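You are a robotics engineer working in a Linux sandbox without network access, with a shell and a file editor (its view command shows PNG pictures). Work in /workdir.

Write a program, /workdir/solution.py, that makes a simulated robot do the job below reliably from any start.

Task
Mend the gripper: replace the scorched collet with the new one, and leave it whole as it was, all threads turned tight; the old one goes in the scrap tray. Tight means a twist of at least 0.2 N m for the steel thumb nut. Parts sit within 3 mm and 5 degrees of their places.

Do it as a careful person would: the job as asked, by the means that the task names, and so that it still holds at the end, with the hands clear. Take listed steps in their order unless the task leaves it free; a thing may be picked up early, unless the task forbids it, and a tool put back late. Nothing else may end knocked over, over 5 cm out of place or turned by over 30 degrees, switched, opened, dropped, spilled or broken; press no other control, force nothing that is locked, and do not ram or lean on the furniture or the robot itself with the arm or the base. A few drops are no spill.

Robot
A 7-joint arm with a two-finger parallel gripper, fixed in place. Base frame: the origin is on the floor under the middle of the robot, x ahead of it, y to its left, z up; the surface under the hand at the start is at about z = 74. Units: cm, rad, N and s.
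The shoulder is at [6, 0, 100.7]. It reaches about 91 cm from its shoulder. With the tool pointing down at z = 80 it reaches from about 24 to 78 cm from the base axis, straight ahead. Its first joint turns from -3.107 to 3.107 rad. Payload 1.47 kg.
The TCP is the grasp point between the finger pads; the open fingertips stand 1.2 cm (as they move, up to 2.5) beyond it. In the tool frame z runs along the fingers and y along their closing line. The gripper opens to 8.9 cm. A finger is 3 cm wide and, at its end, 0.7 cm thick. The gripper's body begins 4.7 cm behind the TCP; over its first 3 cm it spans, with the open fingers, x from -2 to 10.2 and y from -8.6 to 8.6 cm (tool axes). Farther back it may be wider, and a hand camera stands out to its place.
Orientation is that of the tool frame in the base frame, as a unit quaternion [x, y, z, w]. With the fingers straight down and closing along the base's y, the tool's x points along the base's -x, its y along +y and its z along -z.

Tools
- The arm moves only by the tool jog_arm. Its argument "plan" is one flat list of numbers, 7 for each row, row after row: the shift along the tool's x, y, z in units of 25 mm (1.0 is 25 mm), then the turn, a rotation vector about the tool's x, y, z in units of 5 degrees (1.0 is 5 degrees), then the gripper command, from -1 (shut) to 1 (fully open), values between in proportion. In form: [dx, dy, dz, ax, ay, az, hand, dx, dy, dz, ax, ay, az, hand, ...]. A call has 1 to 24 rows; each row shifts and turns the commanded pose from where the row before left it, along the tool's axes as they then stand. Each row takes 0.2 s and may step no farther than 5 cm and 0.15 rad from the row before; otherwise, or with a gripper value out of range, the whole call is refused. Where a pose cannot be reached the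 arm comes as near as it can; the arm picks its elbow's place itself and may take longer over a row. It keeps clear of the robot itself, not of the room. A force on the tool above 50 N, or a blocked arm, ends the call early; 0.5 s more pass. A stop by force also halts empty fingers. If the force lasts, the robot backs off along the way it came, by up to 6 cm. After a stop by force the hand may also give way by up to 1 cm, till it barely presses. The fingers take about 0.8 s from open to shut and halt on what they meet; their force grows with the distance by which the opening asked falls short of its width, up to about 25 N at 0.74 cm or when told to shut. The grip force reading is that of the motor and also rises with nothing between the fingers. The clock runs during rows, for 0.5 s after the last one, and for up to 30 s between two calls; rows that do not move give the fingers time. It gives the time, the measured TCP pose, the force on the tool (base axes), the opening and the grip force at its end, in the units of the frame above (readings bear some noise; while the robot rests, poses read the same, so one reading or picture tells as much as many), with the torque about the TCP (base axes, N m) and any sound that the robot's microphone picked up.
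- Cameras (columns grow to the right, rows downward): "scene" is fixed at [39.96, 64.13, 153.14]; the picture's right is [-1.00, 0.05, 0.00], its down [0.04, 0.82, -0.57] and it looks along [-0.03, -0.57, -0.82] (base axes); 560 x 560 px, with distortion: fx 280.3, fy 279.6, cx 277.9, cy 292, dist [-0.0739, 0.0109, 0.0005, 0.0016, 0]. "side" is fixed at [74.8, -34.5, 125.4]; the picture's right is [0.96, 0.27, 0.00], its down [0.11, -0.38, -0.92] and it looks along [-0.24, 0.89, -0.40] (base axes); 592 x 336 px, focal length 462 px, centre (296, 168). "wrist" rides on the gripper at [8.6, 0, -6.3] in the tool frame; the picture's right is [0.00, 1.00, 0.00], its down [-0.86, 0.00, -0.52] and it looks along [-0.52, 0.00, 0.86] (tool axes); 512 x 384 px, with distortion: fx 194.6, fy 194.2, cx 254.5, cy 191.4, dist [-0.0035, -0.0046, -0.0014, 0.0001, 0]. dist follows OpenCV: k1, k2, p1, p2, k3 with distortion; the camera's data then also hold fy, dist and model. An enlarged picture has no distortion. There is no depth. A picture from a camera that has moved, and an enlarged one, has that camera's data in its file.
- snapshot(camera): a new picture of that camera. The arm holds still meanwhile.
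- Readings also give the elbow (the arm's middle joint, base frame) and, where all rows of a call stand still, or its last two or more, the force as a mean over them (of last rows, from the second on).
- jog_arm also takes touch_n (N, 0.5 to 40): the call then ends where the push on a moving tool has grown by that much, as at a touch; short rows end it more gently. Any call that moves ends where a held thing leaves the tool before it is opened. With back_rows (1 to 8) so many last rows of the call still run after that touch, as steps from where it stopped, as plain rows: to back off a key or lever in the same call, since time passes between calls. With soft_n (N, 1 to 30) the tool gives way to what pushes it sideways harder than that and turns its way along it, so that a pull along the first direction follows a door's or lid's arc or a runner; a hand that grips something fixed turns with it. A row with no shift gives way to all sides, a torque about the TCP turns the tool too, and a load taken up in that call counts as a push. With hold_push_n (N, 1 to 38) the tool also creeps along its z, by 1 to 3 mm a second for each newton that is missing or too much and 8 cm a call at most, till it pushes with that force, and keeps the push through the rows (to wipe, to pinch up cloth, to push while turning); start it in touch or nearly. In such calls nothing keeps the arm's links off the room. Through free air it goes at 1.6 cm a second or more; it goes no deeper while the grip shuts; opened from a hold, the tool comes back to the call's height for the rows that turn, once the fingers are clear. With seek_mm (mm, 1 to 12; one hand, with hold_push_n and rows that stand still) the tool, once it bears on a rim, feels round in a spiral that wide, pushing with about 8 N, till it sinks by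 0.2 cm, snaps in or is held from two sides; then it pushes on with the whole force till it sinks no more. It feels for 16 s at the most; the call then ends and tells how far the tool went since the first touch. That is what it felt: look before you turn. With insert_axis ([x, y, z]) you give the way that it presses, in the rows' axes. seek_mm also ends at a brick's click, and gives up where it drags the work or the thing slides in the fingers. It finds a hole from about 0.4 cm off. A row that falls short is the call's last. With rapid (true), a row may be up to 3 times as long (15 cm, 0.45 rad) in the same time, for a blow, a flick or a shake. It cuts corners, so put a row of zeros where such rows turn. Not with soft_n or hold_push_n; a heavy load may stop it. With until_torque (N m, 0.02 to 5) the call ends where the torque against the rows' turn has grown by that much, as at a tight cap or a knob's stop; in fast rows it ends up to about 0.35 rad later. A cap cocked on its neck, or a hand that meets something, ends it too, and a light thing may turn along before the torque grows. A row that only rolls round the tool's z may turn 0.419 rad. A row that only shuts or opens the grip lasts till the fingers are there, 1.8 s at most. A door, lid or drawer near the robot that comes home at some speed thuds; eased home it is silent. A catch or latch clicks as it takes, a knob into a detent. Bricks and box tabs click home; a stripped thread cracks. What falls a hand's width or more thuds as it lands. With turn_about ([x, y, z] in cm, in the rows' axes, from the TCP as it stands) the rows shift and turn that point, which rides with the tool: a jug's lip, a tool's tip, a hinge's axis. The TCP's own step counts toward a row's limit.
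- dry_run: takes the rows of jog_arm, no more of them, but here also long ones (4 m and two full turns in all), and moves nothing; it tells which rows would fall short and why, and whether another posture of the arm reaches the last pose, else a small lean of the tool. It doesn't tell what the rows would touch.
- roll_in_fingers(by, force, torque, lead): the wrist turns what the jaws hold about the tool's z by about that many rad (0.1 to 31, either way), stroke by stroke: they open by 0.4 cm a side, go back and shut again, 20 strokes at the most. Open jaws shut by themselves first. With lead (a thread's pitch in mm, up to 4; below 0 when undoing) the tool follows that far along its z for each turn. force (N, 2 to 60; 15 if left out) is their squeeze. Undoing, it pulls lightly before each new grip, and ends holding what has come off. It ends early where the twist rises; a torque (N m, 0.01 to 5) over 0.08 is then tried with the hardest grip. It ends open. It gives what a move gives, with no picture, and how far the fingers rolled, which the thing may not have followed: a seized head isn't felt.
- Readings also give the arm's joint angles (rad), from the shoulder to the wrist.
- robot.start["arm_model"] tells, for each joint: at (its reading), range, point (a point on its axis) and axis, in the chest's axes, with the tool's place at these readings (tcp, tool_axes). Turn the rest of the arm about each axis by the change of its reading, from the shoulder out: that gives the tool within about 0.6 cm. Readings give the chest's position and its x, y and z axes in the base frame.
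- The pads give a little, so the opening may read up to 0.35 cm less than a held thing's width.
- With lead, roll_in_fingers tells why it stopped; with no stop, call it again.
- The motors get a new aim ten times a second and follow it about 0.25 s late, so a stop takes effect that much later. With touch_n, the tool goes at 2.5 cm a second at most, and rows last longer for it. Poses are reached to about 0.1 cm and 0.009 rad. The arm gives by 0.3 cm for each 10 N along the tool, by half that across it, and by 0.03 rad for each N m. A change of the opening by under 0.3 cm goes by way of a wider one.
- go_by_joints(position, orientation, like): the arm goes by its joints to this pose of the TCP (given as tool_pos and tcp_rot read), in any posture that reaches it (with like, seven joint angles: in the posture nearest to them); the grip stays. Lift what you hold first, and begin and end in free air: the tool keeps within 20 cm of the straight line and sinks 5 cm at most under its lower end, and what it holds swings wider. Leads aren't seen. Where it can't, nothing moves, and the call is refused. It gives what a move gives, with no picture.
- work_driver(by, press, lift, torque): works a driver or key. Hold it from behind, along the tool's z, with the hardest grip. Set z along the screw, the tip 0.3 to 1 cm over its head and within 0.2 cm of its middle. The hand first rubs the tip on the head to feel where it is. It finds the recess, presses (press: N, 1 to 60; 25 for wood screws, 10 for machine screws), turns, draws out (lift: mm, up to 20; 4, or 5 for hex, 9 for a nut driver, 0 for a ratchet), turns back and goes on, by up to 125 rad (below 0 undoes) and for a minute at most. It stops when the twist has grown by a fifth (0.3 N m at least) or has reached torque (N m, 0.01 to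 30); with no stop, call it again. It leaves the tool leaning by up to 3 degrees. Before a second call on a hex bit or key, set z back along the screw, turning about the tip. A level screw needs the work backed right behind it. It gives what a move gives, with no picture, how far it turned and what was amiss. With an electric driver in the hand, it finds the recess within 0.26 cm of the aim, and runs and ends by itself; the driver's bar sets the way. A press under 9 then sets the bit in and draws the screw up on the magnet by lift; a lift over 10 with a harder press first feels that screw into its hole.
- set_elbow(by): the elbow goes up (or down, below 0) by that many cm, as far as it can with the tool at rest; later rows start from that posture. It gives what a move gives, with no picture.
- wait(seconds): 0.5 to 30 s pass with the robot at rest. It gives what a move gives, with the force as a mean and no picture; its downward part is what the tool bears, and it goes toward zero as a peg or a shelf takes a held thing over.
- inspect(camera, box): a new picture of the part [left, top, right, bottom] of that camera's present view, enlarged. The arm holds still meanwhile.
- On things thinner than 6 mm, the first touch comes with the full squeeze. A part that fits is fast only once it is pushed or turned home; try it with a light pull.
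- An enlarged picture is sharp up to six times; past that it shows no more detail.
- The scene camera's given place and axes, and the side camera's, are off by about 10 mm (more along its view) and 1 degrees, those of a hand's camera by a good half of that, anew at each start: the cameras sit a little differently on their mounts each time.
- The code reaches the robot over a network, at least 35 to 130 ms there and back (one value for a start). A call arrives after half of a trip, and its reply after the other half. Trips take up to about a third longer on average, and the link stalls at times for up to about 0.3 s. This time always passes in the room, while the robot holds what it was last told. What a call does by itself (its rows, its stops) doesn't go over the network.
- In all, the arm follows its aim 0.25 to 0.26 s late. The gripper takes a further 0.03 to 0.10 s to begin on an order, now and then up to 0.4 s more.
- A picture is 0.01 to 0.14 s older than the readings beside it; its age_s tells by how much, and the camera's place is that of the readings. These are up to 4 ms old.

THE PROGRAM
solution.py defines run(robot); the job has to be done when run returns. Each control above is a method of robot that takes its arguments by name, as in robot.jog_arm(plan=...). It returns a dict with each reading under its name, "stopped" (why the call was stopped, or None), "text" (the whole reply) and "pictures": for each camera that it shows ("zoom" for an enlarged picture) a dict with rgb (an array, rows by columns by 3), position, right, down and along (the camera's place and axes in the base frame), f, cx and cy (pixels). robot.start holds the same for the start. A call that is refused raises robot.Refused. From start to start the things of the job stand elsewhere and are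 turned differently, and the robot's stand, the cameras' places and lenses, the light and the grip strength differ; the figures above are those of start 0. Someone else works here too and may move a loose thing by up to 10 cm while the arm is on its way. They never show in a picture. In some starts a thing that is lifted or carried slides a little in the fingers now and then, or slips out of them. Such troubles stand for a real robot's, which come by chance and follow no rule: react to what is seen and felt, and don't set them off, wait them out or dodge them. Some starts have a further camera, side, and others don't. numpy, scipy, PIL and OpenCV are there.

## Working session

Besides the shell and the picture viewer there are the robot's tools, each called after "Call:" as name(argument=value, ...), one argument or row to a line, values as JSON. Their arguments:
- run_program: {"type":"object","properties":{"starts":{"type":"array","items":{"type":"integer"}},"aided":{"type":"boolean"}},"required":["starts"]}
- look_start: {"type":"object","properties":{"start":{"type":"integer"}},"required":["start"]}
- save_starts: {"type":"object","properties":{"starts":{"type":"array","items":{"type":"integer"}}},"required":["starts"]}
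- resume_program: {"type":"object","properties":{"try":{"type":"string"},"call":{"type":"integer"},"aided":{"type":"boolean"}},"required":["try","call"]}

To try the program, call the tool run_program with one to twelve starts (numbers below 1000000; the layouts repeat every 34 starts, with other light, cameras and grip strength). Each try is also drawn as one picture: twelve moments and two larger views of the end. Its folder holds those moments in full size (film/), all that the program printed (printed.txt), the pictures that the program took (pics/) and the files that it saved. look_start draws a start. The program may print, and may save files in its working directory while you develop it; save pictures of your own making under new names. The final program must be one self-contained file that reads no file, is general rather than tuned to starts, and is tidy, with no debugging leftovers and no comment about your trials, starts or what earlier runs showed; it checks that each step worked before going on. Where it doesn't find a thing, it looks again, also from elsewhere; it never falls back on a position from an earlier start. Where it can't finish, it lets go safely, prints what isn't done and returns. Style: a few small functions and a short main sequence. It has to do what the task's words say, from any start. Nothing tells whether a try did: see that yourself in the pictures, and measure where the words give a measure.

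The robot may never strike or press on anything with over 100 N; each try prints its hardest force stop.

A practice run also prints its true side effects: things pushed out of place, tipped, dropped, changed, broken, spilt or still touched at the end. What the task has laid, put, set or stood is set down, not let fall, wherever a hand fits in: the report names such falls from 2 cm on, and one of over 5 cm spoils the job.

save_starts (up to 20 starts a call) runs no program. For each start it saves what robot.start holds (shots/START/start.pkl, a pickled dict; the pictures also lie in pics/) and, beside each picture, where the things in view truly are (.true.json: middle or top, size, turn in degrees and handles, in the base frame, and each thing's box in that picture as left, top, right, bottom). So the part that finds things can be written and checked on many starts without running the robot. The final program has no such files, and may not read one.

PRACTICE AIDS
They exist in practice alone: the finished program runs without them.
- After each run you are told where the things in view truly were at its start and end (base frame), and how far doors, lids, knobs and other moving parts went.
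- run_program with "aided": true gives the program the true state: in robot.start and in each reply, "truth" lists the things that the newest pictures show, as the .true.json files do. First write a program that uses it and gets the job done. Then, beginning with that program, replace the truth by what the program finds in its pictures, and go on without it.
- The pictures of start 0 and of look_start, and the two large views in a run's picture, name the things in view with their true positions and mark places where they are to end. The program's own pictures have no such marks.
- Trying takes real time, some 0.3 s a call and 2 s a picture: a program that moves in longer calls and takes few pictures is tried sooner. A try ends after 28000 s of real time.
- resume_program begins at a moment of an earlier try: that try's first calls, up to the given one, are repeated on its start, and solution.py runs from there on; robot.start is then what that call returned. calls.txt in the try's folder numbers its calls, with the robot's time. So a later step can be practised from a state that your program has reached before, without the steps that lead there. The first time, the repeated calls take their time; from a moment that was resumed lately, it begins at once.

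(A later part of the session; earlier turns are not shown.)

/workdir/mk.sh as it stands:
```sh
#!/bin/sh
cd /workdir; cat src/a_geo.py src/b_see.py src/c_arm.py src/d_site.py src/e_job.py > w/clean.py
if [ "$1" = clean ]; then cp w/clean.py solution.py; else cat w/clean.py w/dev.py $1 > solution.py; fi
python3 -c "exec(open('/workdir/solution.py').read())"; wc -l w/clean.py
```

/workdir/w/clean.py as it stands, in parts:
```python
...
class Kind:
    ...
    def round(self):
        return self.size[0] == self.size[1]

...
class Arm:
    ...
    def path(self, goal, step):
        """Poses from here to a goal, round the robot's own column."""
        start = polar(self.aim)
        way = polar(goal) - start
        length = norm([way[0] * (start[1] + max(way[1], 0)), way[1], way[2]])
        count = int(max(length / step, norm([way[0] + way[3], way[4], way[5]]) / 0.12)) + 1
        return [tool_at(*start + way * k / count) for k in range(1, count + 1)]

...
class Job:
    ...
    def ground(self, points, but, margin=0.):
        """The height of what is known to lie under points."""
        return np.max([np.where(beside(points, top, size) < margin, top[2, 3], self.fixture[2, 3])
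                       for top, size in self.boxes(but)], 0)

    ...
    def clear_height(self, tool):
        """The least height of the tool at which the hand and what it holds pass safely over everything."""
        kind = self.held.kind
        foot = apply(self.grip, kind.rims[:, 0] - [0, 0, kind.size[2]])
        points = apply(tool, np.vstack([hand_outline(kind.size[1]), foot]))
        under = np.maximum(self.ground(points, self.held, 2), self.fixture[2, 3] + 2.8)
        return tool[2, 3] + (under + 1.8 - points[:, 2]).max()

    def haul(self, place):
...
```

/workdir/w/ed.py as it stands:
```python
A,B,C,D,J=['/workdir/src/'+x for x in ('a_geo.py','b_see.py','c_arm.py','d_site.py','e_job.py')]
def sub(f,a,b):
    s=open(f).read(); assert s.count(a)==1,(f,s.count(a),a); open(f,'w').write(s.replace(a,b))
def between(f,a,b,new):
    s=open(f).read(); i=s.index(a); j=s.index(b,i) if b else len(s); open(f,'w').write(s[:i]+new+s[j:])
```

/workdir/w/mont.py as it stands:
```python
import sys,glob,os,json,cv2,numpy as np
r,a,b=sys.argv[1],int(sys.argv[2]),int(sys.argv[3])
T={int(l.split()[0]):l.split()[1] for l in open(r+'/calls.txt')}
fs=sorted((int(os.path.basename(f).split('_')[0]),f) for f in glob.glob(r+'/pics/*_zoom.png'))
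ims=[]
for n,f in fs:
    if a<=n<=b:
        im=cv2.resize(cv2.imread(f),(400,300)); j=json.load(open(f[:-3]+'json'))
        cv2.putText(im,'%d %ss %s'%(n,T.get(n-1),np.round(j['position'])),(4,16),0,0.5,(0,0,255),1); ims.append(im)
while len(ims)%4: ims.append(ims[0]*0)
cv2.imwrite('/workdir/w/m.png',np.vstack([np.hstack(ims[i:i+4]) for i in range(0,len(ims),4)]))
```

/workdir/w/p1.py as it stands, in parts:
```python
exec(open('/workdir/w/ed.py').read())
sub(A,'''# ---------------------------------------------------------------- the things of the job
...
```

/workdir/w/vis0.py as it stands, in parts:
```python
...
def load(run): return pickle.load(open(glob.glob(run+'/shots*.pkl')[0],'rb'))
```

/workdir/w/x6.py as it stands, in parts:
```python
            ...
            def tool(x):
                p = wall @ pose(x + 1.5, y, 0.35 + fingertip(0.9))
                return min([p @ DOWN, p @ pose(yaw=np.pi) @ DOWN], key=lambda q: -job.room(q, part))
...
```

```bash
cd /workdir; cat > w/seq.py <<'E'
import sys,glob,os,json,numpy as np
r=sys.argv[1]
C=[l.split() for l in open(r+'/calls.txt')]
P=sorted((int(os.path.basename(f).split('_')[0]),json.load(open(f))['position']) for f in glob.glob(r+'/pics/*_zoom.json'))
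a,b=int(sys.argv[2]),int(sys.argv[3])
line='';t0=0;k=0
for c in C:
    n,t=int(c[0]),float(c[1])
    if c[3]=='inspect':
        if a<=n<=b: print(line[-150:],'| %d %.0fs %s'%(P[k][0],t,np.round(P[k][1]).astype(int).tolist()))
        line='';k+=1
    else: line+=' %.1f'%(t-t0)+('J' if c[3][0]=='g' else '')
    t0=t
E
python3 w/seq.py runs/043_start457 40 260 | head -14; echo; python3 w/seq.py runs/043_start459 290 400 | head -10; echo;  python3 w/seq.py runs/043_start454 400 660 | head -24
```

```text
 1.0 5.4 2.1 2.6 | 57 90s [58, 44, 94]
 1.2 3.8 | 61 96s [30, 45, 114]
 3.6 | 64 99s [59, 16, 114]
 2.8 | 66 102s [54, 41, 114]
 1.9 | 68 104s [54, 40, 106]
 7.4 | 71 112s [41, 31, 101]
 6.4 | 74 118s [42, 58, 101]
8 1.6 3.5 1.1 1.0 1.5 3.4 1.2 1.3 3.4 1.5 3.4 1.7 1.4 3.3 1.0 1.1 1.4 3.6 1.5 1.4 3.5 1.0 1.5 3.4 2.3 1.6 0.9 1.8 1.3 2.0 1.0 1.2 4.1 1.0 1.9 2.7J 2.2 | 230 391s [43, 34, 101]
 2.2 | 232 393s [43, 34, 114]
 7.7 | 234 401s [41, 38, 101]
 2.1 5.0 5.5 2.3 | 240 416s [35, 40, 83]
 1.5 3.2 1.0 4.5 1.1 1.2 4.5 2.2 | 250 435s [21, 36, 101]
 2.2 | 252 438s [21, 35, 114]
 2.8 | 254 440s [27, 36, 114]

 1.4 3.2 1.4 5.4 0.8 5.2 3.1 1.3 1.4 2.0 1.8 | 347 629s [42, 3, 101]
 1.6 1.8 4.0 1.0 3.9 | 354 641s [51, 3, 84]
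 1.4 3.2 0.8 3.4 1.2 2.2 1.0 1.1 1.4 4.3 | 365 661s [57, -12, 101]
 1.4 | 367 663s [57, -12, 101]
 2.2 | 369 665s [57, -12, 114]
 5.5 | 372 671s [51, -14, 114]
 6.2 | 374 677s [60, -20, 101]
 2.4 | 376 679s [67, -14, 114]
 6.6 | 378 686s [51, 3, 114]
 8.9 | 380 695s [55, -8, 101]

 1.6 1.0 5.3 1.7 1.3 1.2 1.3 4.8 | 451 788s [38, 18, 101]
 2.1 1.8 5.2 0.9 1.0 2.5 | 458 801s [45, 22, 83]
 1.3 3.2 0.8 3.3 1.2 1.8 | 466 813s [60, 2, 96]
 1.1 0.9 1.0 0.9 1.0 1.0 0.9 5.6 1.6 1.3 1.4 3.5 | 479 833s [61, 19, 101]
 1.6 1.8 5.1 2.6 | 484 844s [72, 23, 83]
 1.5 3.2 1.3 5.2 0.8 1.7 | 492 858s [60, -15, 96]
 1.0 5.4 0.8 2.0 1.3 5.2 | 499 874s [32, -25, 101]
 1.5 2.6 5.3 1.0 1.8 | 505 886s [34, -35, 83]
 1.4 3.2 0.8 2.5 1.4 1.8 | 512 897s [61, -24, 96]
 1.6 1.0 1.0 0.9 1.0 0.9 1.0 0.9 1.0 0.9 1.0 1.0 3.5 1.6 1.1 3.0 | 530 919s [50, -37, 101]
 2.0 1.8 5.3 1.0 2.1 | 536 931s [60, -45, 83]
 1.4 3.1 1.2 5.4 0.9 0.8 1.8 | 544 946s [55, 0, 96]
.0 1.4 1.2 1.0 1.1 3.4 1.6 1.1 3.4 0.9 1.4 3.4 1.3 3.2 1.3 3.4 1.1 3.4 1.1 3.5 1.3 3.2 0.9 1.4 3.3 1.2 3.2 1.3 3.4 1.2 3.1 1.0 1.3 3.5 1.3 1.1 5.3 0.8 | 586 1025s [42, 3, 101]
 1.7 1.7 5.4 0.9 2.2 | 592 1037s [50, 3, 83]
 1.3 3.2 0.8 4.0 1.1 2.1 0.9 1.2 0.9 5.4 0.8 1.8 1.2J 2.2 | 608 1064s [57, -22, 101]
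 1.4 | 610 1065s [57, -22, 101]
 2.0 | 612 1067s [57, -22, 114]
 7.8 | 614 1075s [54, -15, 101]
 1.9 | 616 1077s [53, -24, 101]
 1.9 | 618 1079s [54, -14, 101]
 2.1 | 620 1081s [51, -14, 114]
 7.6 | 622 1089s [52, -4, 101]
 1.5 | 624 1090s [54, -5, 101]
 2.8 | 626 1093s [60, -26, 101]
```

```bash
cd /workdir; python3 w/mont.py runs/043_start457 225 260
```

```text
(no output)
```

View /workdir/w/m.png

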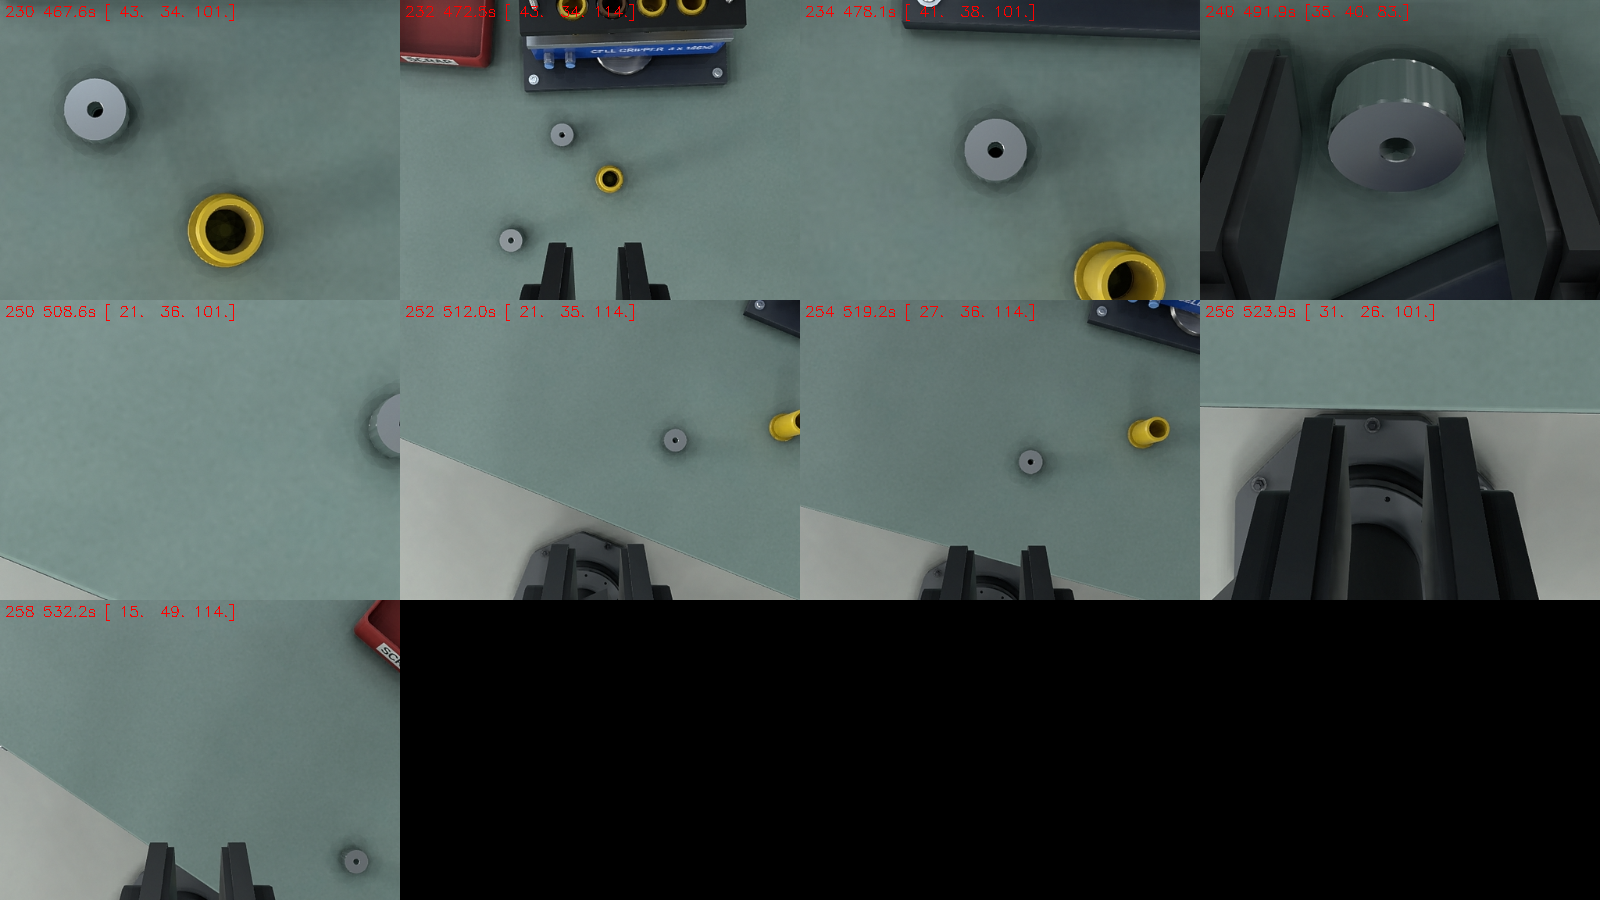

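```bash
cd /workdir; python3 - <<'E'
exec(open('/workdir/w/ed.py').read())
sub(J,'''pass safely over everything."""
        kind = self.held.kind
''','''pass safely over everything.

        Small parts roll if they fall far, so they are kept close to the bench.
        """
        kind = self.held.kind
        least = kind.size[2] - kind.grip + 0.3 if kind.small else 4.6
''')
sub(J,'''        under = np.maximum(self.ground(points, self.held, 2), self.fixture[2, 3] + 2.8)
        return tool[2, 3] + (under + 1.8 - points[:, 2]).max()
''','''        clear = np.maximum(self.ground(points, self.held, 2) + 1.8, self.fixture[2, 3] + least)
        return tool[2, 3] + (clear - points[:, 2]).max()
''')
E
./mk.sh clean; cp w/clean.py w/clean_044.py; diff w/clean_043.py solution.py
```

```text
1097 w/clean.py
883c883,886
<         """The least height of the tool at which the hand and what it holds pass safely over everything."""
---
>         """The least height of the tool at which the hand and what it holds pass safely over everything.
> 
>         Small parts roll if they fall far, so they are kept close to the bench.
>         """
884a888
>         least = kind.size[2] - kind.grip + 0.3 if kind.small else 4.6
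887,888c891,892
<         under = np.maximum(self.ground(points, self.held, 2), self.fixture[2, 3] + 2.8)
<         return tool[2, 3] + (under + 1.8 - points[:, 2]).max()
---
>         clear = np.maximum(self.ground(points, self.held, 2) + 1.8, self.fixture[2, 3] + least)
>         return tool[2, 3] + (clear - points[:, 2]).max()
```

Call:
run_program(
  starts=[464,465,466,467,468,469,470,471,472,473,474,475],
)

```text
start 464: the program ran to its end; ended at 1299 s after 673 calls; force stops 0; side effects: none; picture: runs/044_start464/film.png
truly, at the start (base frame, cm): collet middle [60.2, 39.5, 81.8], turned -45.0 degrees; new collet middle [55.7, 29.8, 76.0], turned 82.0 degrees; collet middle [65.3, 34.4, 81.8], turned -45.0 degrees; collet middle [67.8, 31.9, 81.8], turned -45.0 degrees; silver keeper plate middle [64.0, 35.7, 80.6], turned -45.0 degrees; black stripper plate middle [64.0, 35.7, 83.4], turned -45.0 degrees; white spacer middle [57.8, 41.9, 82.0], turned -45.0 degrees; white spacer middle [70.2, 29.5, 82.0], turned -45.0 degrees; steel thumb nut middle [57.8, 41.9, 84.5], turned -45.0 degrees; steel thumb nut middle [70.2, 29.5, 84.5], turned -45.0 degrees; scorched collet middle [62.7, 37.0, 81.8], turned -45.0 degrees; scrap top [42.8, 54.5, 74.4], turned -46.0 degrees
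truly, at the end (base frame, cm): collet middle [60.2, 39.5, 81.8], turned -45.0 degrees; new collet middle [62.8, 37.0, 81.8], turned 126.0 degrees; collet middle [65.3, 34.4, 81.8], turned -45.0 degrees; collet middle [67.8, 31.9, 81.8], turned -45.0 degrees; silver keeper plate middle [64.1, 35.7, 80.6], turned -45.0 degrees; black stripper plate middle [64.0, 35.8, 83.4], turned -45.0 degrees; white spacer middle [57.8, 41.9, 82.0], turned -35.0 degrees; white spacer middle [70.2, 29.5, 82.0], turned -10.0 degrees; steel thumb nut middle [57.8, 41.9, 84.5], turned -50.0 degrees; steel thumb nut middle [70.2, 29.5, 84.5], turned -113.0 degrees; scorched collet middle [42.9, 54.6, 76.4], turned 56.0 degrees; scrap top [42.8, 54.5, 74.4], turned -46.0 degrees; scrap tray middle [42.8, 54.5, 75.5], turned -46.0 degrees

start 465: the program ran to its end; ended at 1276 s after 653 calls; force stops 0; side effects: none; picture: runs/044_start465/film.png
truly, at the start (base frame, cm): collet middle [60.5, -14.6, 81.8], turned -90.0 degrees; new collet middle [44.1, -24.2, 76.0], turned 23.0 degrees; collet middle [60.5, -21.8, 81.8], turned -90.0 degrees; collet middle [60.5, -25.4, 81.8], turned -90.0 degrees; silver keeper plate middle [60.5, -20.0, 80.6], turned -90.0 degrees; black stripper plate middle [60.5, -20.0, 83.4], turned -90.0 degrees; white spacer middle [60.5, -11.2, 82.0], turned -90.0 degrees; white spacer middle [60.5, -28.8, 82.0], turned -90.0 degrees; steel thumb nut middle [60.5, -11.2, 84.5], turned -90.0 degrees; steel thumb nut middle [60.5, -28.8, 84.5], turned -90.0 degrees; scorched collet middle [60.5, -18.2, 81.8], turned -90.0 degrees; scrap top [60.3, 3.7, 74.4], turned -83.0 degrees; scrap tray middle [60.3, 3.7, 75.5], turned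 -83.0 degrees
truly, at the end (base frame, cm): collet middle [60.5, -14.6, 81.8], turned -90.0 degrees; new collet middle [60.5, -18.2, 81.8], turned -35.0 degrees; collet middle [60.5, -21.8, 81.8], turned -90.0 degrees; collet middle [60.5, -25.4, 81.8], turned -90.0 degrees; silver keeper plate middle [60.6, -20.0, 80.6], turned -90.0 degrees; black stripper plate middle [60.6, -20.0, 83.4], turned -90.0 degrees; white spacer middle [60.5, -11.2, 82.0], turned -90.0 degrees; white spacer middle [60.6, -28.7, 82.0], turned -90.0 degrees; steel thumb nut middle [60.5, -11.2, 84.5], turned -88.0 degrees; steel thumb nut middle [60.5, -28.8, 84.5], turned -164.0 degrees; scorched collet middle [60.5, 3.6, 76.4], turned 4.0 degrees; scrap top [60.3, 3.7, 74.4], turned -83.0 degrees; scrap tray middle [60.3, 3.7, 75.5], turned -83.0 degrees

start 466: the program ran to its end; ended at 1372 s after 709 calls; force stops 0; side effects: none; picture: runs/044_start466/film.png
truly, at the start (base frame, cm): collet middle [53.1, 39.5, 81.8], turned -45.0 degrees; new collet middle [54.1, 50.2, 76.0], turned 153.0 degrees; collet middle [58.2, 34.4, 81.8], turned -45.0 degrees; collet middle [60.7, 31.9, 81.8], turned -45.0 degrees; silver keeper plate middle [56.9, 35.7, 80.6], turned -45.0 degrees; black stripper plate middle [56.9, 35.7, 83.4], turned -45.0 degrees; white spacer middle [50.7, 41.9, 82.0], turned -45.0 degrees; white spacer middle [63.1, 29.5, 82.0], turned -45.0 degrees; steel thumb nut middle [50.7, 41.9, 84.5], turned -45.0 degrees; steel thumb nut middle [63.1, 29.5, 84.5], turned -45.0 degrees; scorched collet middle [55.6, 37.0, 81.8], turned -45.0 degrees; scrap top [39.1, 58.7, 74.4], turned -53.0 degrees
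truly, at the end (base frame, cm): collet middle [53.1, 39.5, 81.8], turned -45.0 degrees; new collet middle [55.7, 36.9, 81.8], turned -124.0 degrees; collet middle [58.2, 34.4, 81.8], turned -45.0 degrees; collet middle [60.7, 31.9, 81.8], turned -45.0 degrees; silver keeper plate middle [57.0, 35.7, 80.6], turned -45.0 degrees; black stripper plate middle [56.9, 35.8, 83.4], turned -45.0 degrees; white spacer middle [50.7, 41.9, 82.0], turned -45.0 degrees; steel thumb nut middle [50.7, 41.9, 84.5], turned -52.0 degrees; steel thumb nut middle [63.1, 29.5, 84.5], turned -102.0 degrees; scorched collet middle [39.0, 58.8, 76.4], turned -120.0 degrees; scrap top [39.1, 58.7, 74.4], turned -53.0 degrees; scrap tray middle [39.1, 58.7, 75.5], turned -53.0 degrees

start 467: the program ran to its end; ended at 1394 s after 726 calls; force stops 0; side effects: none; picture: runs/044_start467/film.png
truly, at the start (base frame, cm): collet middle [56.6, 43.1, 81.8], turned -45.0 degrees; new collet middle [77.3, 27.8, 76.0], turned 88.0 degrees; collet middle [61.7, 38.0, 81.8], turned -45.0 degrees; collet middle [64.3, 35.4, 81.8], turned -45.0 degrees; silver keeper plate middle [60.5, 39.2, 80.6], turned -45.0 degrees; black stripper plate middle [60.5, 39.2, 83.4], turned -45.0 degrees; white spacer middle [54.2, 45.5, 82.0], turned -45.0 degrees; white spacer middle [66.7, 33.0, 82.0], turned -45.0 degrees; steel thumb nut middle [54.2, 45.5, 84.5], turned -45.0 degrees; steel thumb nut middle [66.7, 33.0, 84.5], turned -45.0 degrees; scorched collet middle [59.2, 40.5, 81.8], turned -45.0 degrees; scrap top [40.9, 65.0, 74.4], turned -55.0 degrees
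truly, at the end (base frame, cm): collet middle [56.6, 43.1, 81.8], turned -45.0 degrees; new collet middle [59.2, 40.6, 81.8], turned -158.0 degrees; collet middle [61.7, 38.0, 81.8], turned -45.0 degrees; collet middle [64.3, 35.4, 81.8], turned -45.0 degrees; silver keeper plate middle [60.4, 39.3, 80.6], turned -45.0 degrees; black stripper plate middle [60.4, 39.3, 83.4], turned -45.0 degrees; white spacer middle [54.3, 45.4, 82.0], turned -45.0 degrees; steel thumb nut middle [54.2, 45.5, 84.5], turned -45.0 degrees; steel thumb nut middle [66.7, 33.0, 84.5], turned -114.0 degrees; scorched collet middle [41.2, 65.7, 76.4], turned -118.0 degrees; scrap top [40.9, 65.1, 74.4], turned -55.0 degrees; scrap tray middle [40.9, 65.1, 75.5], turned -55.0 degrees

start 468: the program ran to its end; ended at 1417 s after 703 calls; force stops 0; side effects: none; picture: runs/044_start468/film.png
truly, at the start (base frame, cm): collet middle [53.1, 46.6, 81.8], turned -45.0 degrees; new collet middle [80.8, 37.4, 76.0], turned 28.0 degrees; collet middle [58.2, 41.5, 81.8], turned -45.0 degrees; collet middle [60.7, 39.0, 81.8], turned -45.0 degrees; silver keeper plate middle [56.9, 42.8, 80.6], turned -45.0 degrees; black stripper plate middle [56.9, 42.8, 83.4], turned -45.0 degrees; white spacer middle [63.1, 36.6, 82.0], turned -45.0 degrees; steel thumb nut middle [50.7, 49.0, 84.5], turned -45.0 degrees; steel thumb nut middle [63.1, 36.6, 84.5], turned -45.0 degrees; scorched collet middle [55.6, 44.1, 81.8], turned -45.0 degrees; scrap top [43.0, 61.6, 74.4], turned -71.0 degrees; scrap tray middle [43.0, 61.6, 75.5], turned -71.0 degrees
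truly, at the end (base frame, cm): collet middle [53.1, 46.6, 81.8], turned -45.0 degrees; new collet middle [55.7, 44.1, 81.8], turned -43.0 degrees; collet middle [58.2, 41.5, 81.8], turned -45.0 degrees; collet middle [60.7, 39.0, 81.8], turned -45.0 degrees; silver keeper plate middle [57.0, 42.8, 80.6], turned -45.0 degrees; black stripper plate middle [57.0, 42.8, 83.4], turned -45.0 degrees; white spacer middle [63.2, 36.6, 82.0], turned -34.0 degrees; steel thumb nut middle [50.7, 49.0, 84.5], turned 36.0 degrees; steel thumb nut middle [63.1, 36.6, 84.5], turned -119.0 degrees; scorched collet middle [43.3, 61.9, 76.4], turned 58.0 degrees; scrap top [43.1, 61.6, 74.4], turned -71.0 degrees; scrap tray middle [43.1, 61.6, 75.5], turned -71.0 degrees

start 469: the program ran to its end; ended at 1440 s after 727 calls; force stops 0; side effects: none; picture: runs/044_start469/film.png
truly, at the start (base frame, cm): collet middle [60.5, -14.6, 81.8], turned -90.0 degrees; new collet middle [46.4, -36.1, 76.0], turned 3.0 degrees; collet middle [60.5, -21.8, 81.8], turned -90.0 degrees; collet middle [60.5, -25.4, 81.8], turned -90.0 degrees; silver keeper plate middle [60.5, -20.0, 80.6], turned -90.0 degrees; black stripper plate middle [60.5, -20.0, 83.4], turned -90.0 degrees; white spacer middle [60.5, -11.2, 82.0], turned -90.0 degrees; white spacer middle [60.5, -28.8, 82.0], turned -90.0 degrees; steel thumb nut middle [60.5, -11.2, 84.5], turned -90.0 degrees; steel thumb nut middle [60.5, -28.8, 84.5], turned -90.0 degrees; scorched collet middle [60.5, -18.2, 81.8], turned -90.0 degrees; scrap top [68.8, 10.8, 74.4], turned -103.0 degrees; scrap tray middle [68.8, 10.8, 75.5], turned -103.0 degrees
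truly, at the end (base frame, cm): collet middle [60.5, -14.6, 81.8], turned -90.0 degrees; new collet middle [60.5, -18.2, 81.8], turned -45.0 degrees; collet middle [60.5, -21.8, 81.8], turned -90.0 degrees; collet middle [60.5, -25.4, 81.8], turned -90.0 degrees; silver keeper plate middle [60.6, -19.9, 80.6], turned -90.0 degrees; black stripper plate middle [60.5, -20.1, 83.4], turned -90.0 degrees; white spacer middle [60.6, -11.2, 82.0], turned -90.0 degrees; white spacer middle [60.5, -28.9, 82.0], turned -90.0 degrees; steel thumb nut middle [60.5, -11.2, 84.5], turned 18.0 degrees; steel thumb nut middle [60.5, -28.8, 84.5], turned -157.0 degrees; scorched collet middle [68.9, 10.8, 76.4], turned 10.0 degrees; scrap top [68.8, 10.8, 74.4], turned -103.0 degrees; scrap tray middle [68.8, 10.8, 75.5], turned -103.0 degrees

start 470: the program ran to its end; ended at 1576 s after 832 calls; force stops 0; side effects: none; picture: runs/044_start470/film.png
truly, at the start (base frame, cm): collet middle [60.2, 39.5, 81.8], turned -45.0 degrees; new collet middle [56.0, 32.1, 76.0], turned 13.0 degrees; collet middle [65.3, 34.4, 81.8], turned -45.0 degrees; collet middle [67.8, 31.9, 81.8], turned -45.0 degrees; silver keeper plate middle [64.0, 35.7, 80.6], turned -45.0 degrees; black stripper plate middle [64.0, 35.7, 83.4], turned -45.0 degrees; white spacer middle [57.8, 41.9, 82.0], turned -45.0 degrees; white spacer middle [70.2, 29.5, 82.0], turned -45.0 degrees; steel thumb nut middle [57.8, 41.9, 84.5], turned -45.0 degrees; steel thumb nut middle [70.2, 29.5, 84.5], turned -45.0 degrees; scorched collet middle [62.7, 37.0, 81.8], turned -45.0 degrees; scrap top [41.0, 52.2, 74.4], turned -51.0 degrees; scrap tray middle [41.0, 52.2, 75.5],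 turned -51.0 degrees
truly, at the end (base frame, cm): collet middle [60.2, 39.5, 81.8], turned -45.0 degrees; new collet middle [62.8, 37.0, 81.8], turned -70.0 degrees; collet middle [65.3, 34.4, 81.8], turned -45.0 degrees; collet middle [67.8, 31.9, 81.8], turned -45.0 degrees; silver keeper plate middle [64.0, 35.7, 80.6], turned -45.0 degrees; black stripper plate middle [64.0, 35.8, 83.4], turned -45.0 degrees; white spacer middle [57.8, 41.9, 82.0], turned -45.0 degrees; white spacer middle [70.3, 29.5, 82.0], turned 66.0 degrees; steel thumb nut middle [57.8, 41.9, 84.5], turned -48.0 degrees; steel thumb nut middle [70.2, 29.5, 84.5], turned 18.0 degrees; scorched collet middle [40.9, 52.1, 76.4], turned 56.0 degrees; scrap top [41.0, 52.2, 74.4], turned -51.0 degrees; scrap tray middle [41.0, 52.2, 75.5], turned -51.0 degrees

start 471: the program ran to its end; ended at 1289 s after 673 calls; force stops 0; side effects: none; picture: runs/044_start471/film.png
truly, at the start (base frame, cm): collet middle [53.1, 46.6, 81.8], turned -45.0 degrees; new collet middle [73.1, 38.1, 76.0], turned 30.0 degrees; collet middle [58.2, 41.5, 81.8], turned -45.0 degrees; collet middle [60.7, 39.0, 81.8], turned -45.0 degrees; silver keeper plate middle [56.9, 42.8, 80.6], turned -45.0 degrees; black stripper plate middle [56.9, 42.8, 83.4], turned -45.0 degrees; white spacer middle [63.1, 36.6, 82.0], turned -45.0 degrees; steel thumb nut middle [50.7, 49.0, 84.5], turned -45.0 degrees; steel thumb nut middle [63.1, 36.6, 84.5], turned -45.0 degrees; scorched collet middle [55.6, 44.1, 81.8], turned -45.0 degrees; scrap top [45.3, 63.8, 74.4], turned -73.0 degrees
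truly, at the end (base frame, cm): collet middle [53.1, 46.6, 81.8], turned -45.0 degrees; new collet middle [55.7, 44.1, 81.8], turned -51.0 degrees; collet middle [58.2, 41.5, 81.8], turned -45.0 degrees; collet middle [60.8, 39.0, 81.8], turned -45.0 degrees; silver keeper plate middle [57.0, 42.8, 80.6], turned -45.0 degrees; black stripper plate middle [57.0, 42.7, 83.4], turned -45.0 degrees; white spacer middle [63.2, 36.6, 82.0], turned -44.0 degrees; steel thumb nut middle [50.7, 49.0, 84.5], turned -57.0 degrees; steel thumb nut middle [63.1, 36.6, 84.5], turned -100.0 degrees; scorched collet middle [45.8, 64.4, 76.4], turned 58.0 degrees; scrap top [45.2, 63.7, 74.4], turned -73.0 degrees; scrap tray middle [45.2, 63.7, 75.5], turned -73.0 degrees

start 472: the program ran to its end; ended at 1292 s after 674 calls; force stops 0; side effects: none; picture: runs/044_start472/film.png
truly, at the start (base frame, cm): collet middle [53.1, 46.6, 81.8], turned -45.0 degrees; new collet middle [35.6, 41.2, 76.0], turned -51.0 degrees; collet middle [58.2, 41.5, 81.8], turned -45.0 degrees; collet middle [60.7, 39.0, 81.8], turned -45.0 degrees; silver keeper plate middle [56.9, 42.8, 80.6], turned -45.0 degrees; black stripper plate middle [56.9, 42.8, 83.4], turned -45.0 degrees; white spacer middle [63.1, 36.6, 82.0], turned -45.0 degrees; steel thumb nut middle [50.7, 49.0, 84.5], turned -45.0 degrees; steel thumb nut middle [63.1, 36.6, 84.5], turned -45.0 degrees; scorched collet middle [55.6, 44.1, 81.8], turned -45.0 degrees; scrap top [34.6, 62.4, 74.4], turned -42.0 degrees
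truly, at the end (base frame, cm): collet middle [53.1, 46.6, 81.8], turned -45.0 degrees; new collet middle [55.6, 44.1, 81.8], turned -150.0 degrees; collet middle [58.2, 41.5, 81.8], turned -45.0 degrees; collet middle [60.7, 39.0, 81.8], turned -45.0 degrees; silver keeper plate middle [57.0, 42.8, 80.6], turned -45.0 degrees; black stripper plate middle [57.0, 42.8, 83.4], turned -45.0 degrees; white spacer middle [50.8, 49.0, 82.0], turned -45.0 degrees; white spacer middle [63.2, 36.6, 82.0], turned -45.0 degrees; steel thumb nut middle [50.7, 49.0, 84.5], turned -44.0 degrees; steel thumb nut middle [63.1, 36.6, 84.5], turned -122.0 degrees; scorched collet middle [34.7, 62.5, 76.4], turned 65.0 degrees; scrap top [34.6, 62.4, 74.4], turned -42.0 degrees; scrap tray middle [34.6, 62.4, 75.5], turned -42.0 degrees

start 473: the program ran to its end; ended at 1312 s after 681 calls; force stops 0; side effects: none; picture: runs/044_start473/film.png
truly, at the start (base frame, cm): collet middle [53.1, 39.5, 81.8], turned -45.0 degrees; new collet middle [40.9, 38.2, 76.0], turned -100.0 degrees; collet middle [58.2, 34.4, 81.8], turned -45.0 degrees; collet middle [60.7, 31.9, 81.8], turned -45.0 degrees; silver keeper plate middle [56.9, 35.7, 80.6], turned -45.0 degrees; black stripper plate middle [56.9, 35.7, 83.4], turned -45.0 degrees; white spacer middle [50.7, 41.9, 82.0], turned -45.0 degrees; white spacer middle [63.1, 29.5, 82.0], turned -45.0 degrees; steel thumb nut middle [50.7, 41.9, 84.5], turned -45.0 degrees; steel thumb nut middle [63.1, 29.5, 84.5], turned -45.0 degrees; scorched collet middle [55.6, 37.0, 81.8], turned -45.0 degrees; scrap top [32.2, 54.7, 74.4], turned -27.0 degrees
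truly, at the end (base frame, cm): collet middle [53.1, 39.5, 81.8], turned -45.0 degrees; new collet middle [55.7, 37.0, 81.8], turned 168.0 degrees; collet middle [58.2, 34.4, 81.8], turned -45.0 degrees; collet middle [60.8, 31.9, 81.8], turned -45.0 degrees; silver keeper plate middle [56.9, 35.7, 80.6], turned -45.0 degrees; black stripper plate middle [57.0, 35.7, 83.4], turned -45.0 degrees; white spacer middle [50.7, 41.9, 82.0], turned -101.0 degrees; white spacer middle [63.2, 29.5, 82.0], turned 115.0 degrees; steel thumb nut middle [50.7, 41.9, 84.5], turned -51.0 degrees; steel thumb nut middle [63.1, 29.5, 84.5], turned -117.0 degrees; scorched collet middle [32.3, 54.7, 76.4], turned 64.0 degrees; scrap top [32.2, 54.7, 74.4], turned -27.0 degrees; scrap tray middle [32.2, 54.7, 75.5], turned -27.0 degrees

start 474: the program ran to its end; ended at 1333 s after 686 calls; force stops 0; side effects: none; picture: runs/044_start474/film.png
truly, at the start (base frame, cm): collet middle [60.2, 32.5, 81.8], turned -45.0 degrees; new collet middle [80.3, 16.1, 76.0], turned -144.0 degrees; collet middle [65.3, 27.4, 81.8], turned -45.0 degrees; collet middle [67.8, 24.8, 81.8], turned -45.0 degrees; silver keeper plate middle [64.0, 28.6, 80.6], turned -45.0 degrees; black stripper plate middle [64.0, 28.6, 83.4], turned -45.0 degrees; white spacer middle [70.2, 22.4, 82.0], turned -45.0 degrees; steel thumb nut middle [57.8, 34.9, 84.5], turned -45.0 degrees; steel thumb nut middle [70.2, 22.4, 84.5], turned -45.0 degrees; scorched collet middle [62.7, 29.9, 81.8], turned -45.0 degrees; scrap top [42.4, 51.6, 74.4], turned -61.0 degrees; scrap tray middle [42.4, 51.6, 75.5], turned -61.0 degrees
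truly, at the end (base frame, cm): collet middle [60.2, 32.5, 81.8], turned -45.0 degrees; new collet middle [62.8, 29.9, 81.8], turned 150.0 degrees; collet middle [65.3, 27.4, 81.8], turned -45.0 degrees; collet middle [67.8, 24.8, 81.8], turned -45.0 degrees; silver keeper plate middle [64.1, 28.6, 80.6], turned -45.0 degrees; black stripper plate middle [64.0, 28.6, 83.4], turned -45.0 degrees; white spacer middle [57.8, 34.9, 82.0], turned -45.0 degrees; white spacer middle [70.3, 22.5, 82.0], turned -45.0 degrees; steel thumb nut middle [57.8, 34.9, 84.5], turned -54.0 degrees; steel thumb nut middle [70.2, 22.4, 84.5], turned -3.0 degrees; scorched collet middle [42.5, 51.7, 76.4], turned 54.0 degrees; scrap top [42.4, 51.6, 74.4], turned -61.0 degrees; scrap tray middle [42.4, 51.6, 75.5], turned -61.0 degrees

start 475: the program ran to its end; ended at 1331 s after 709 calls; force stops 0; side effects: none; picture: runs/044_start475/film.png
truly, at the start (base frame, cm): collet middle [60.2, 32.5, 81.8], turned -45.0 degrees; new collet middle [73.7, 29.7, 76.0], turned -1.0 degrees; collet middle [65.3, 27.4, 81.8], turned -45.0 degrees; collet middle [67.8, 24.8, 81.8], turned -45.0 degrees; silver keeper plate middle [64.0, 28.6, 80.6], turned -45.0 degrees; black stripper plate middle [64.0, 28.6, 83.4], turned -45.0 degrees; white spacer middle [70.2, 22.4, 82.0], turned -45.0 degrees; steel thumb nut middle [57.8, 34.9, 84.5], turned -45.0 degrees; steel thumb nut middle [70.2, 22.4, 84.5], turned -45.0 degrees; scorched collet middle [62.7, 29.9, 81.8], turned -45.0 degrees; scrap top [55.3, 53.7, 74.4], turned -44.0 degrees
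truly, at the end (base frame, cm): collet middle [60.2, 32.4, 81.8], turned -45.0 degrees; new collet middle [62.7, 30.0, 81.8], turned 104.0 degrees; collet middle [65.3, 27.4, 81.8], turned -45.0 degrees; collet middle [67.8, 24.8, 81.8], turned -45.0 degrees; silver keeper plate middle [64.0, 28.6, 80.6], turned -45.0 degrees; black stripper plate middle [64.0, 28.7, 83.4], turned -45.0 degrees; white spacer middle [70.3, 22.4, 82.0], turned -45.0 degrees; steel thumb nut middle [57.8, 34.9, 84.5], turned -45.0 degrees; steel thumb nut middle [70.2, 22.4, 84.5], turned -116.0 degrees; scorched collet middle [55.4, 53.9, 76.4], turned -133.0 degrees; scrap top [55.3, 53.7, 74.4], turned -44.0 degrees; scrap tray middle [55.3, 53.7, 75.5], turned -44.0 degrees
```

View /workdir/runs/044_start470/film.png

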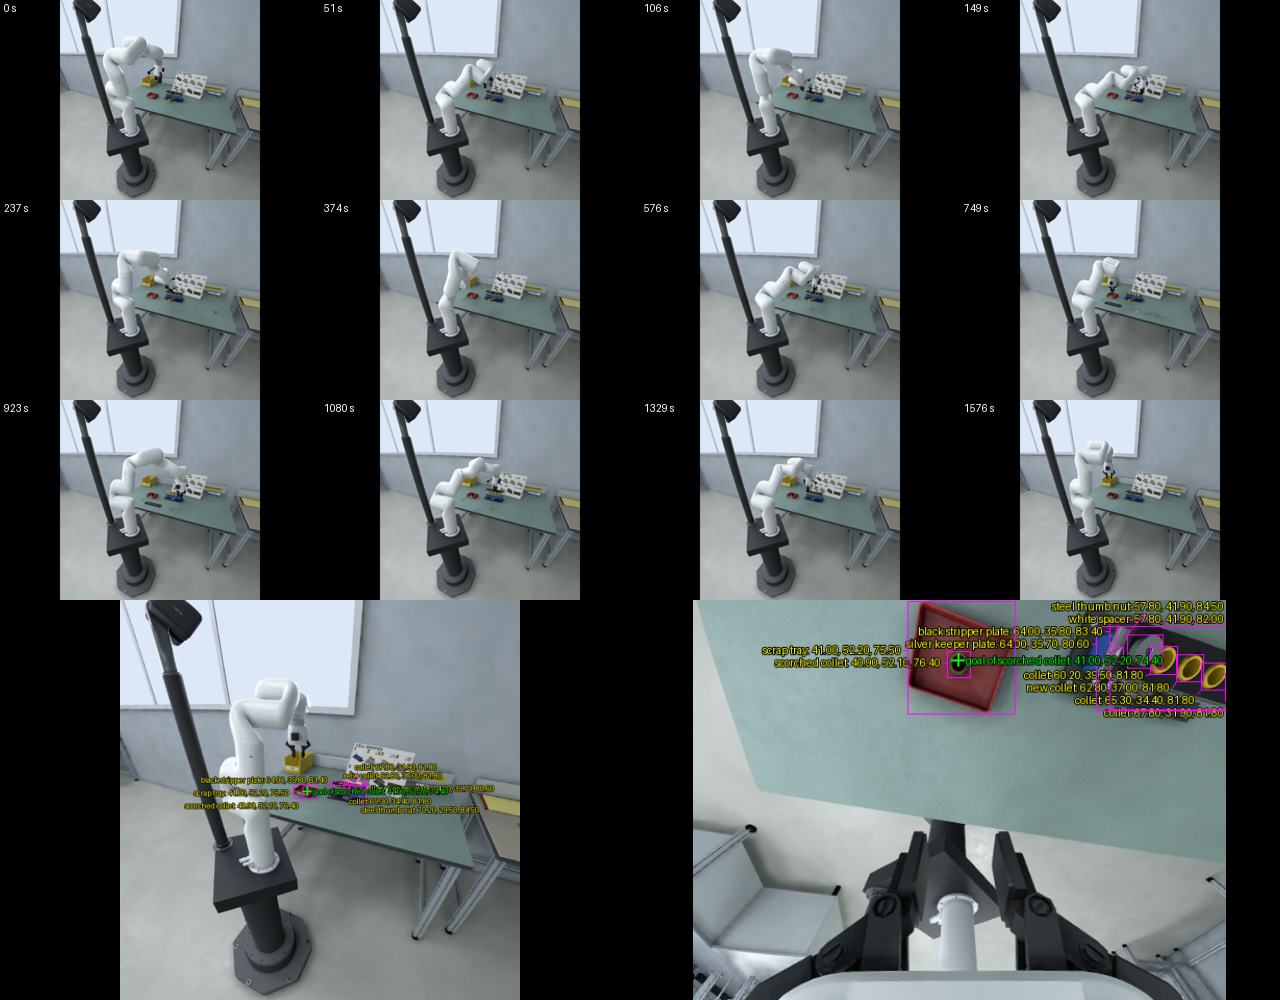

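```bash
cd /workdir; for s in $(seq 464 475); do echo -n "$s $(grep -c inspect runs/044_start$s/calls.txt) $(wc -c < runs/044_start$s/printed.txt): "; python3 w/seq.py runs/044_start$s 60 2000 | sed -e 's/.*, \([0-9]*\)\]/\1/' | tr '\n' ' '; echo; done
```

```text
464 50 0: 101 114 101 83 92 101 84 96 101 83 96 101 83 96 101 83 96 101 83 95 101 83 96 101 83 96 101 101 101 101 101 
465 48 0: 114 106 101 101 96 101 84 95 101 83 96 101 83 96 101 83 96 101 83 95 101 83 96 101 83 96 101 101 101 101 101 
466 47 0: 97 101 84 95 101 83 96 101 83 96 101 83 96 96 101 83 95 101 83 96 101 83 96 101 101 101 101 101 
467 48 0: 99 101 87 101 84 96 101 83 96 101 83 96 101 83 96 101 83 96 101 83 96 101 83 96 101 101 101 101 101 
468 57 0: 101 98 101 88 101 84 95 101 83 96 101 83 96 101 83 101 114 101 83 96 101 83 96 101 83 101 114 101 83 96 101 83 96 101 101 101 101 101 
469 63 0: 114 106 101 101 97 101 84 95 101 83 96 101 83 96 101 83 96 101 83 96 101 83 101 114 101 101 114 101 83 101 114 101 83 101 114 101 83 96 101 83 96 101 101 101 101 101 
470 91 0: 101 101 101 114 101 101 101 101 114 101 101 114 101 114 101 101 101 101 114 101 101 101 101 101 101 114 114 101 101 114 101 114 101 101 101 83 101 83 90 101 87 101 84 95 101 83 95 101 83 96 101 83 101 101 114 101 101 83 96 101 83 96 101 83 96 101 83 96 101 101 101 101 101 
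471 48 0: 99 101 88 101 84 96 101 83 96 101 83 96 101 83 96 101 83 95 101 83 96 101 83 96 101 101 101 101 101 
472 46 0: 92 101 84 95 101 83 96 101 83 96 101 83 96 101 83 96 101 83 96 101 83 96 101 101 101 101 101 
473 54 0: 101 114 101 87 101 83 90 101 84 96 101 83 96 101 83 96 101 114 101 83 96 101 83 95 101 83 96 101 83 96 101 101 101 101 101 
474 52 0: 101 101 83 94 101 87 101 84 96 101 83 101 83 96 101 83 96 101 83 96 101 83 96 101 83 96 101 83 96 101 101 101 101 101 
475 49 0: 98 101 87 101 84 96 101 83 96 101 83 96 101 83 96 96 101 83 96 101 83 96 101 83 96 101 101 101 101 101 
```

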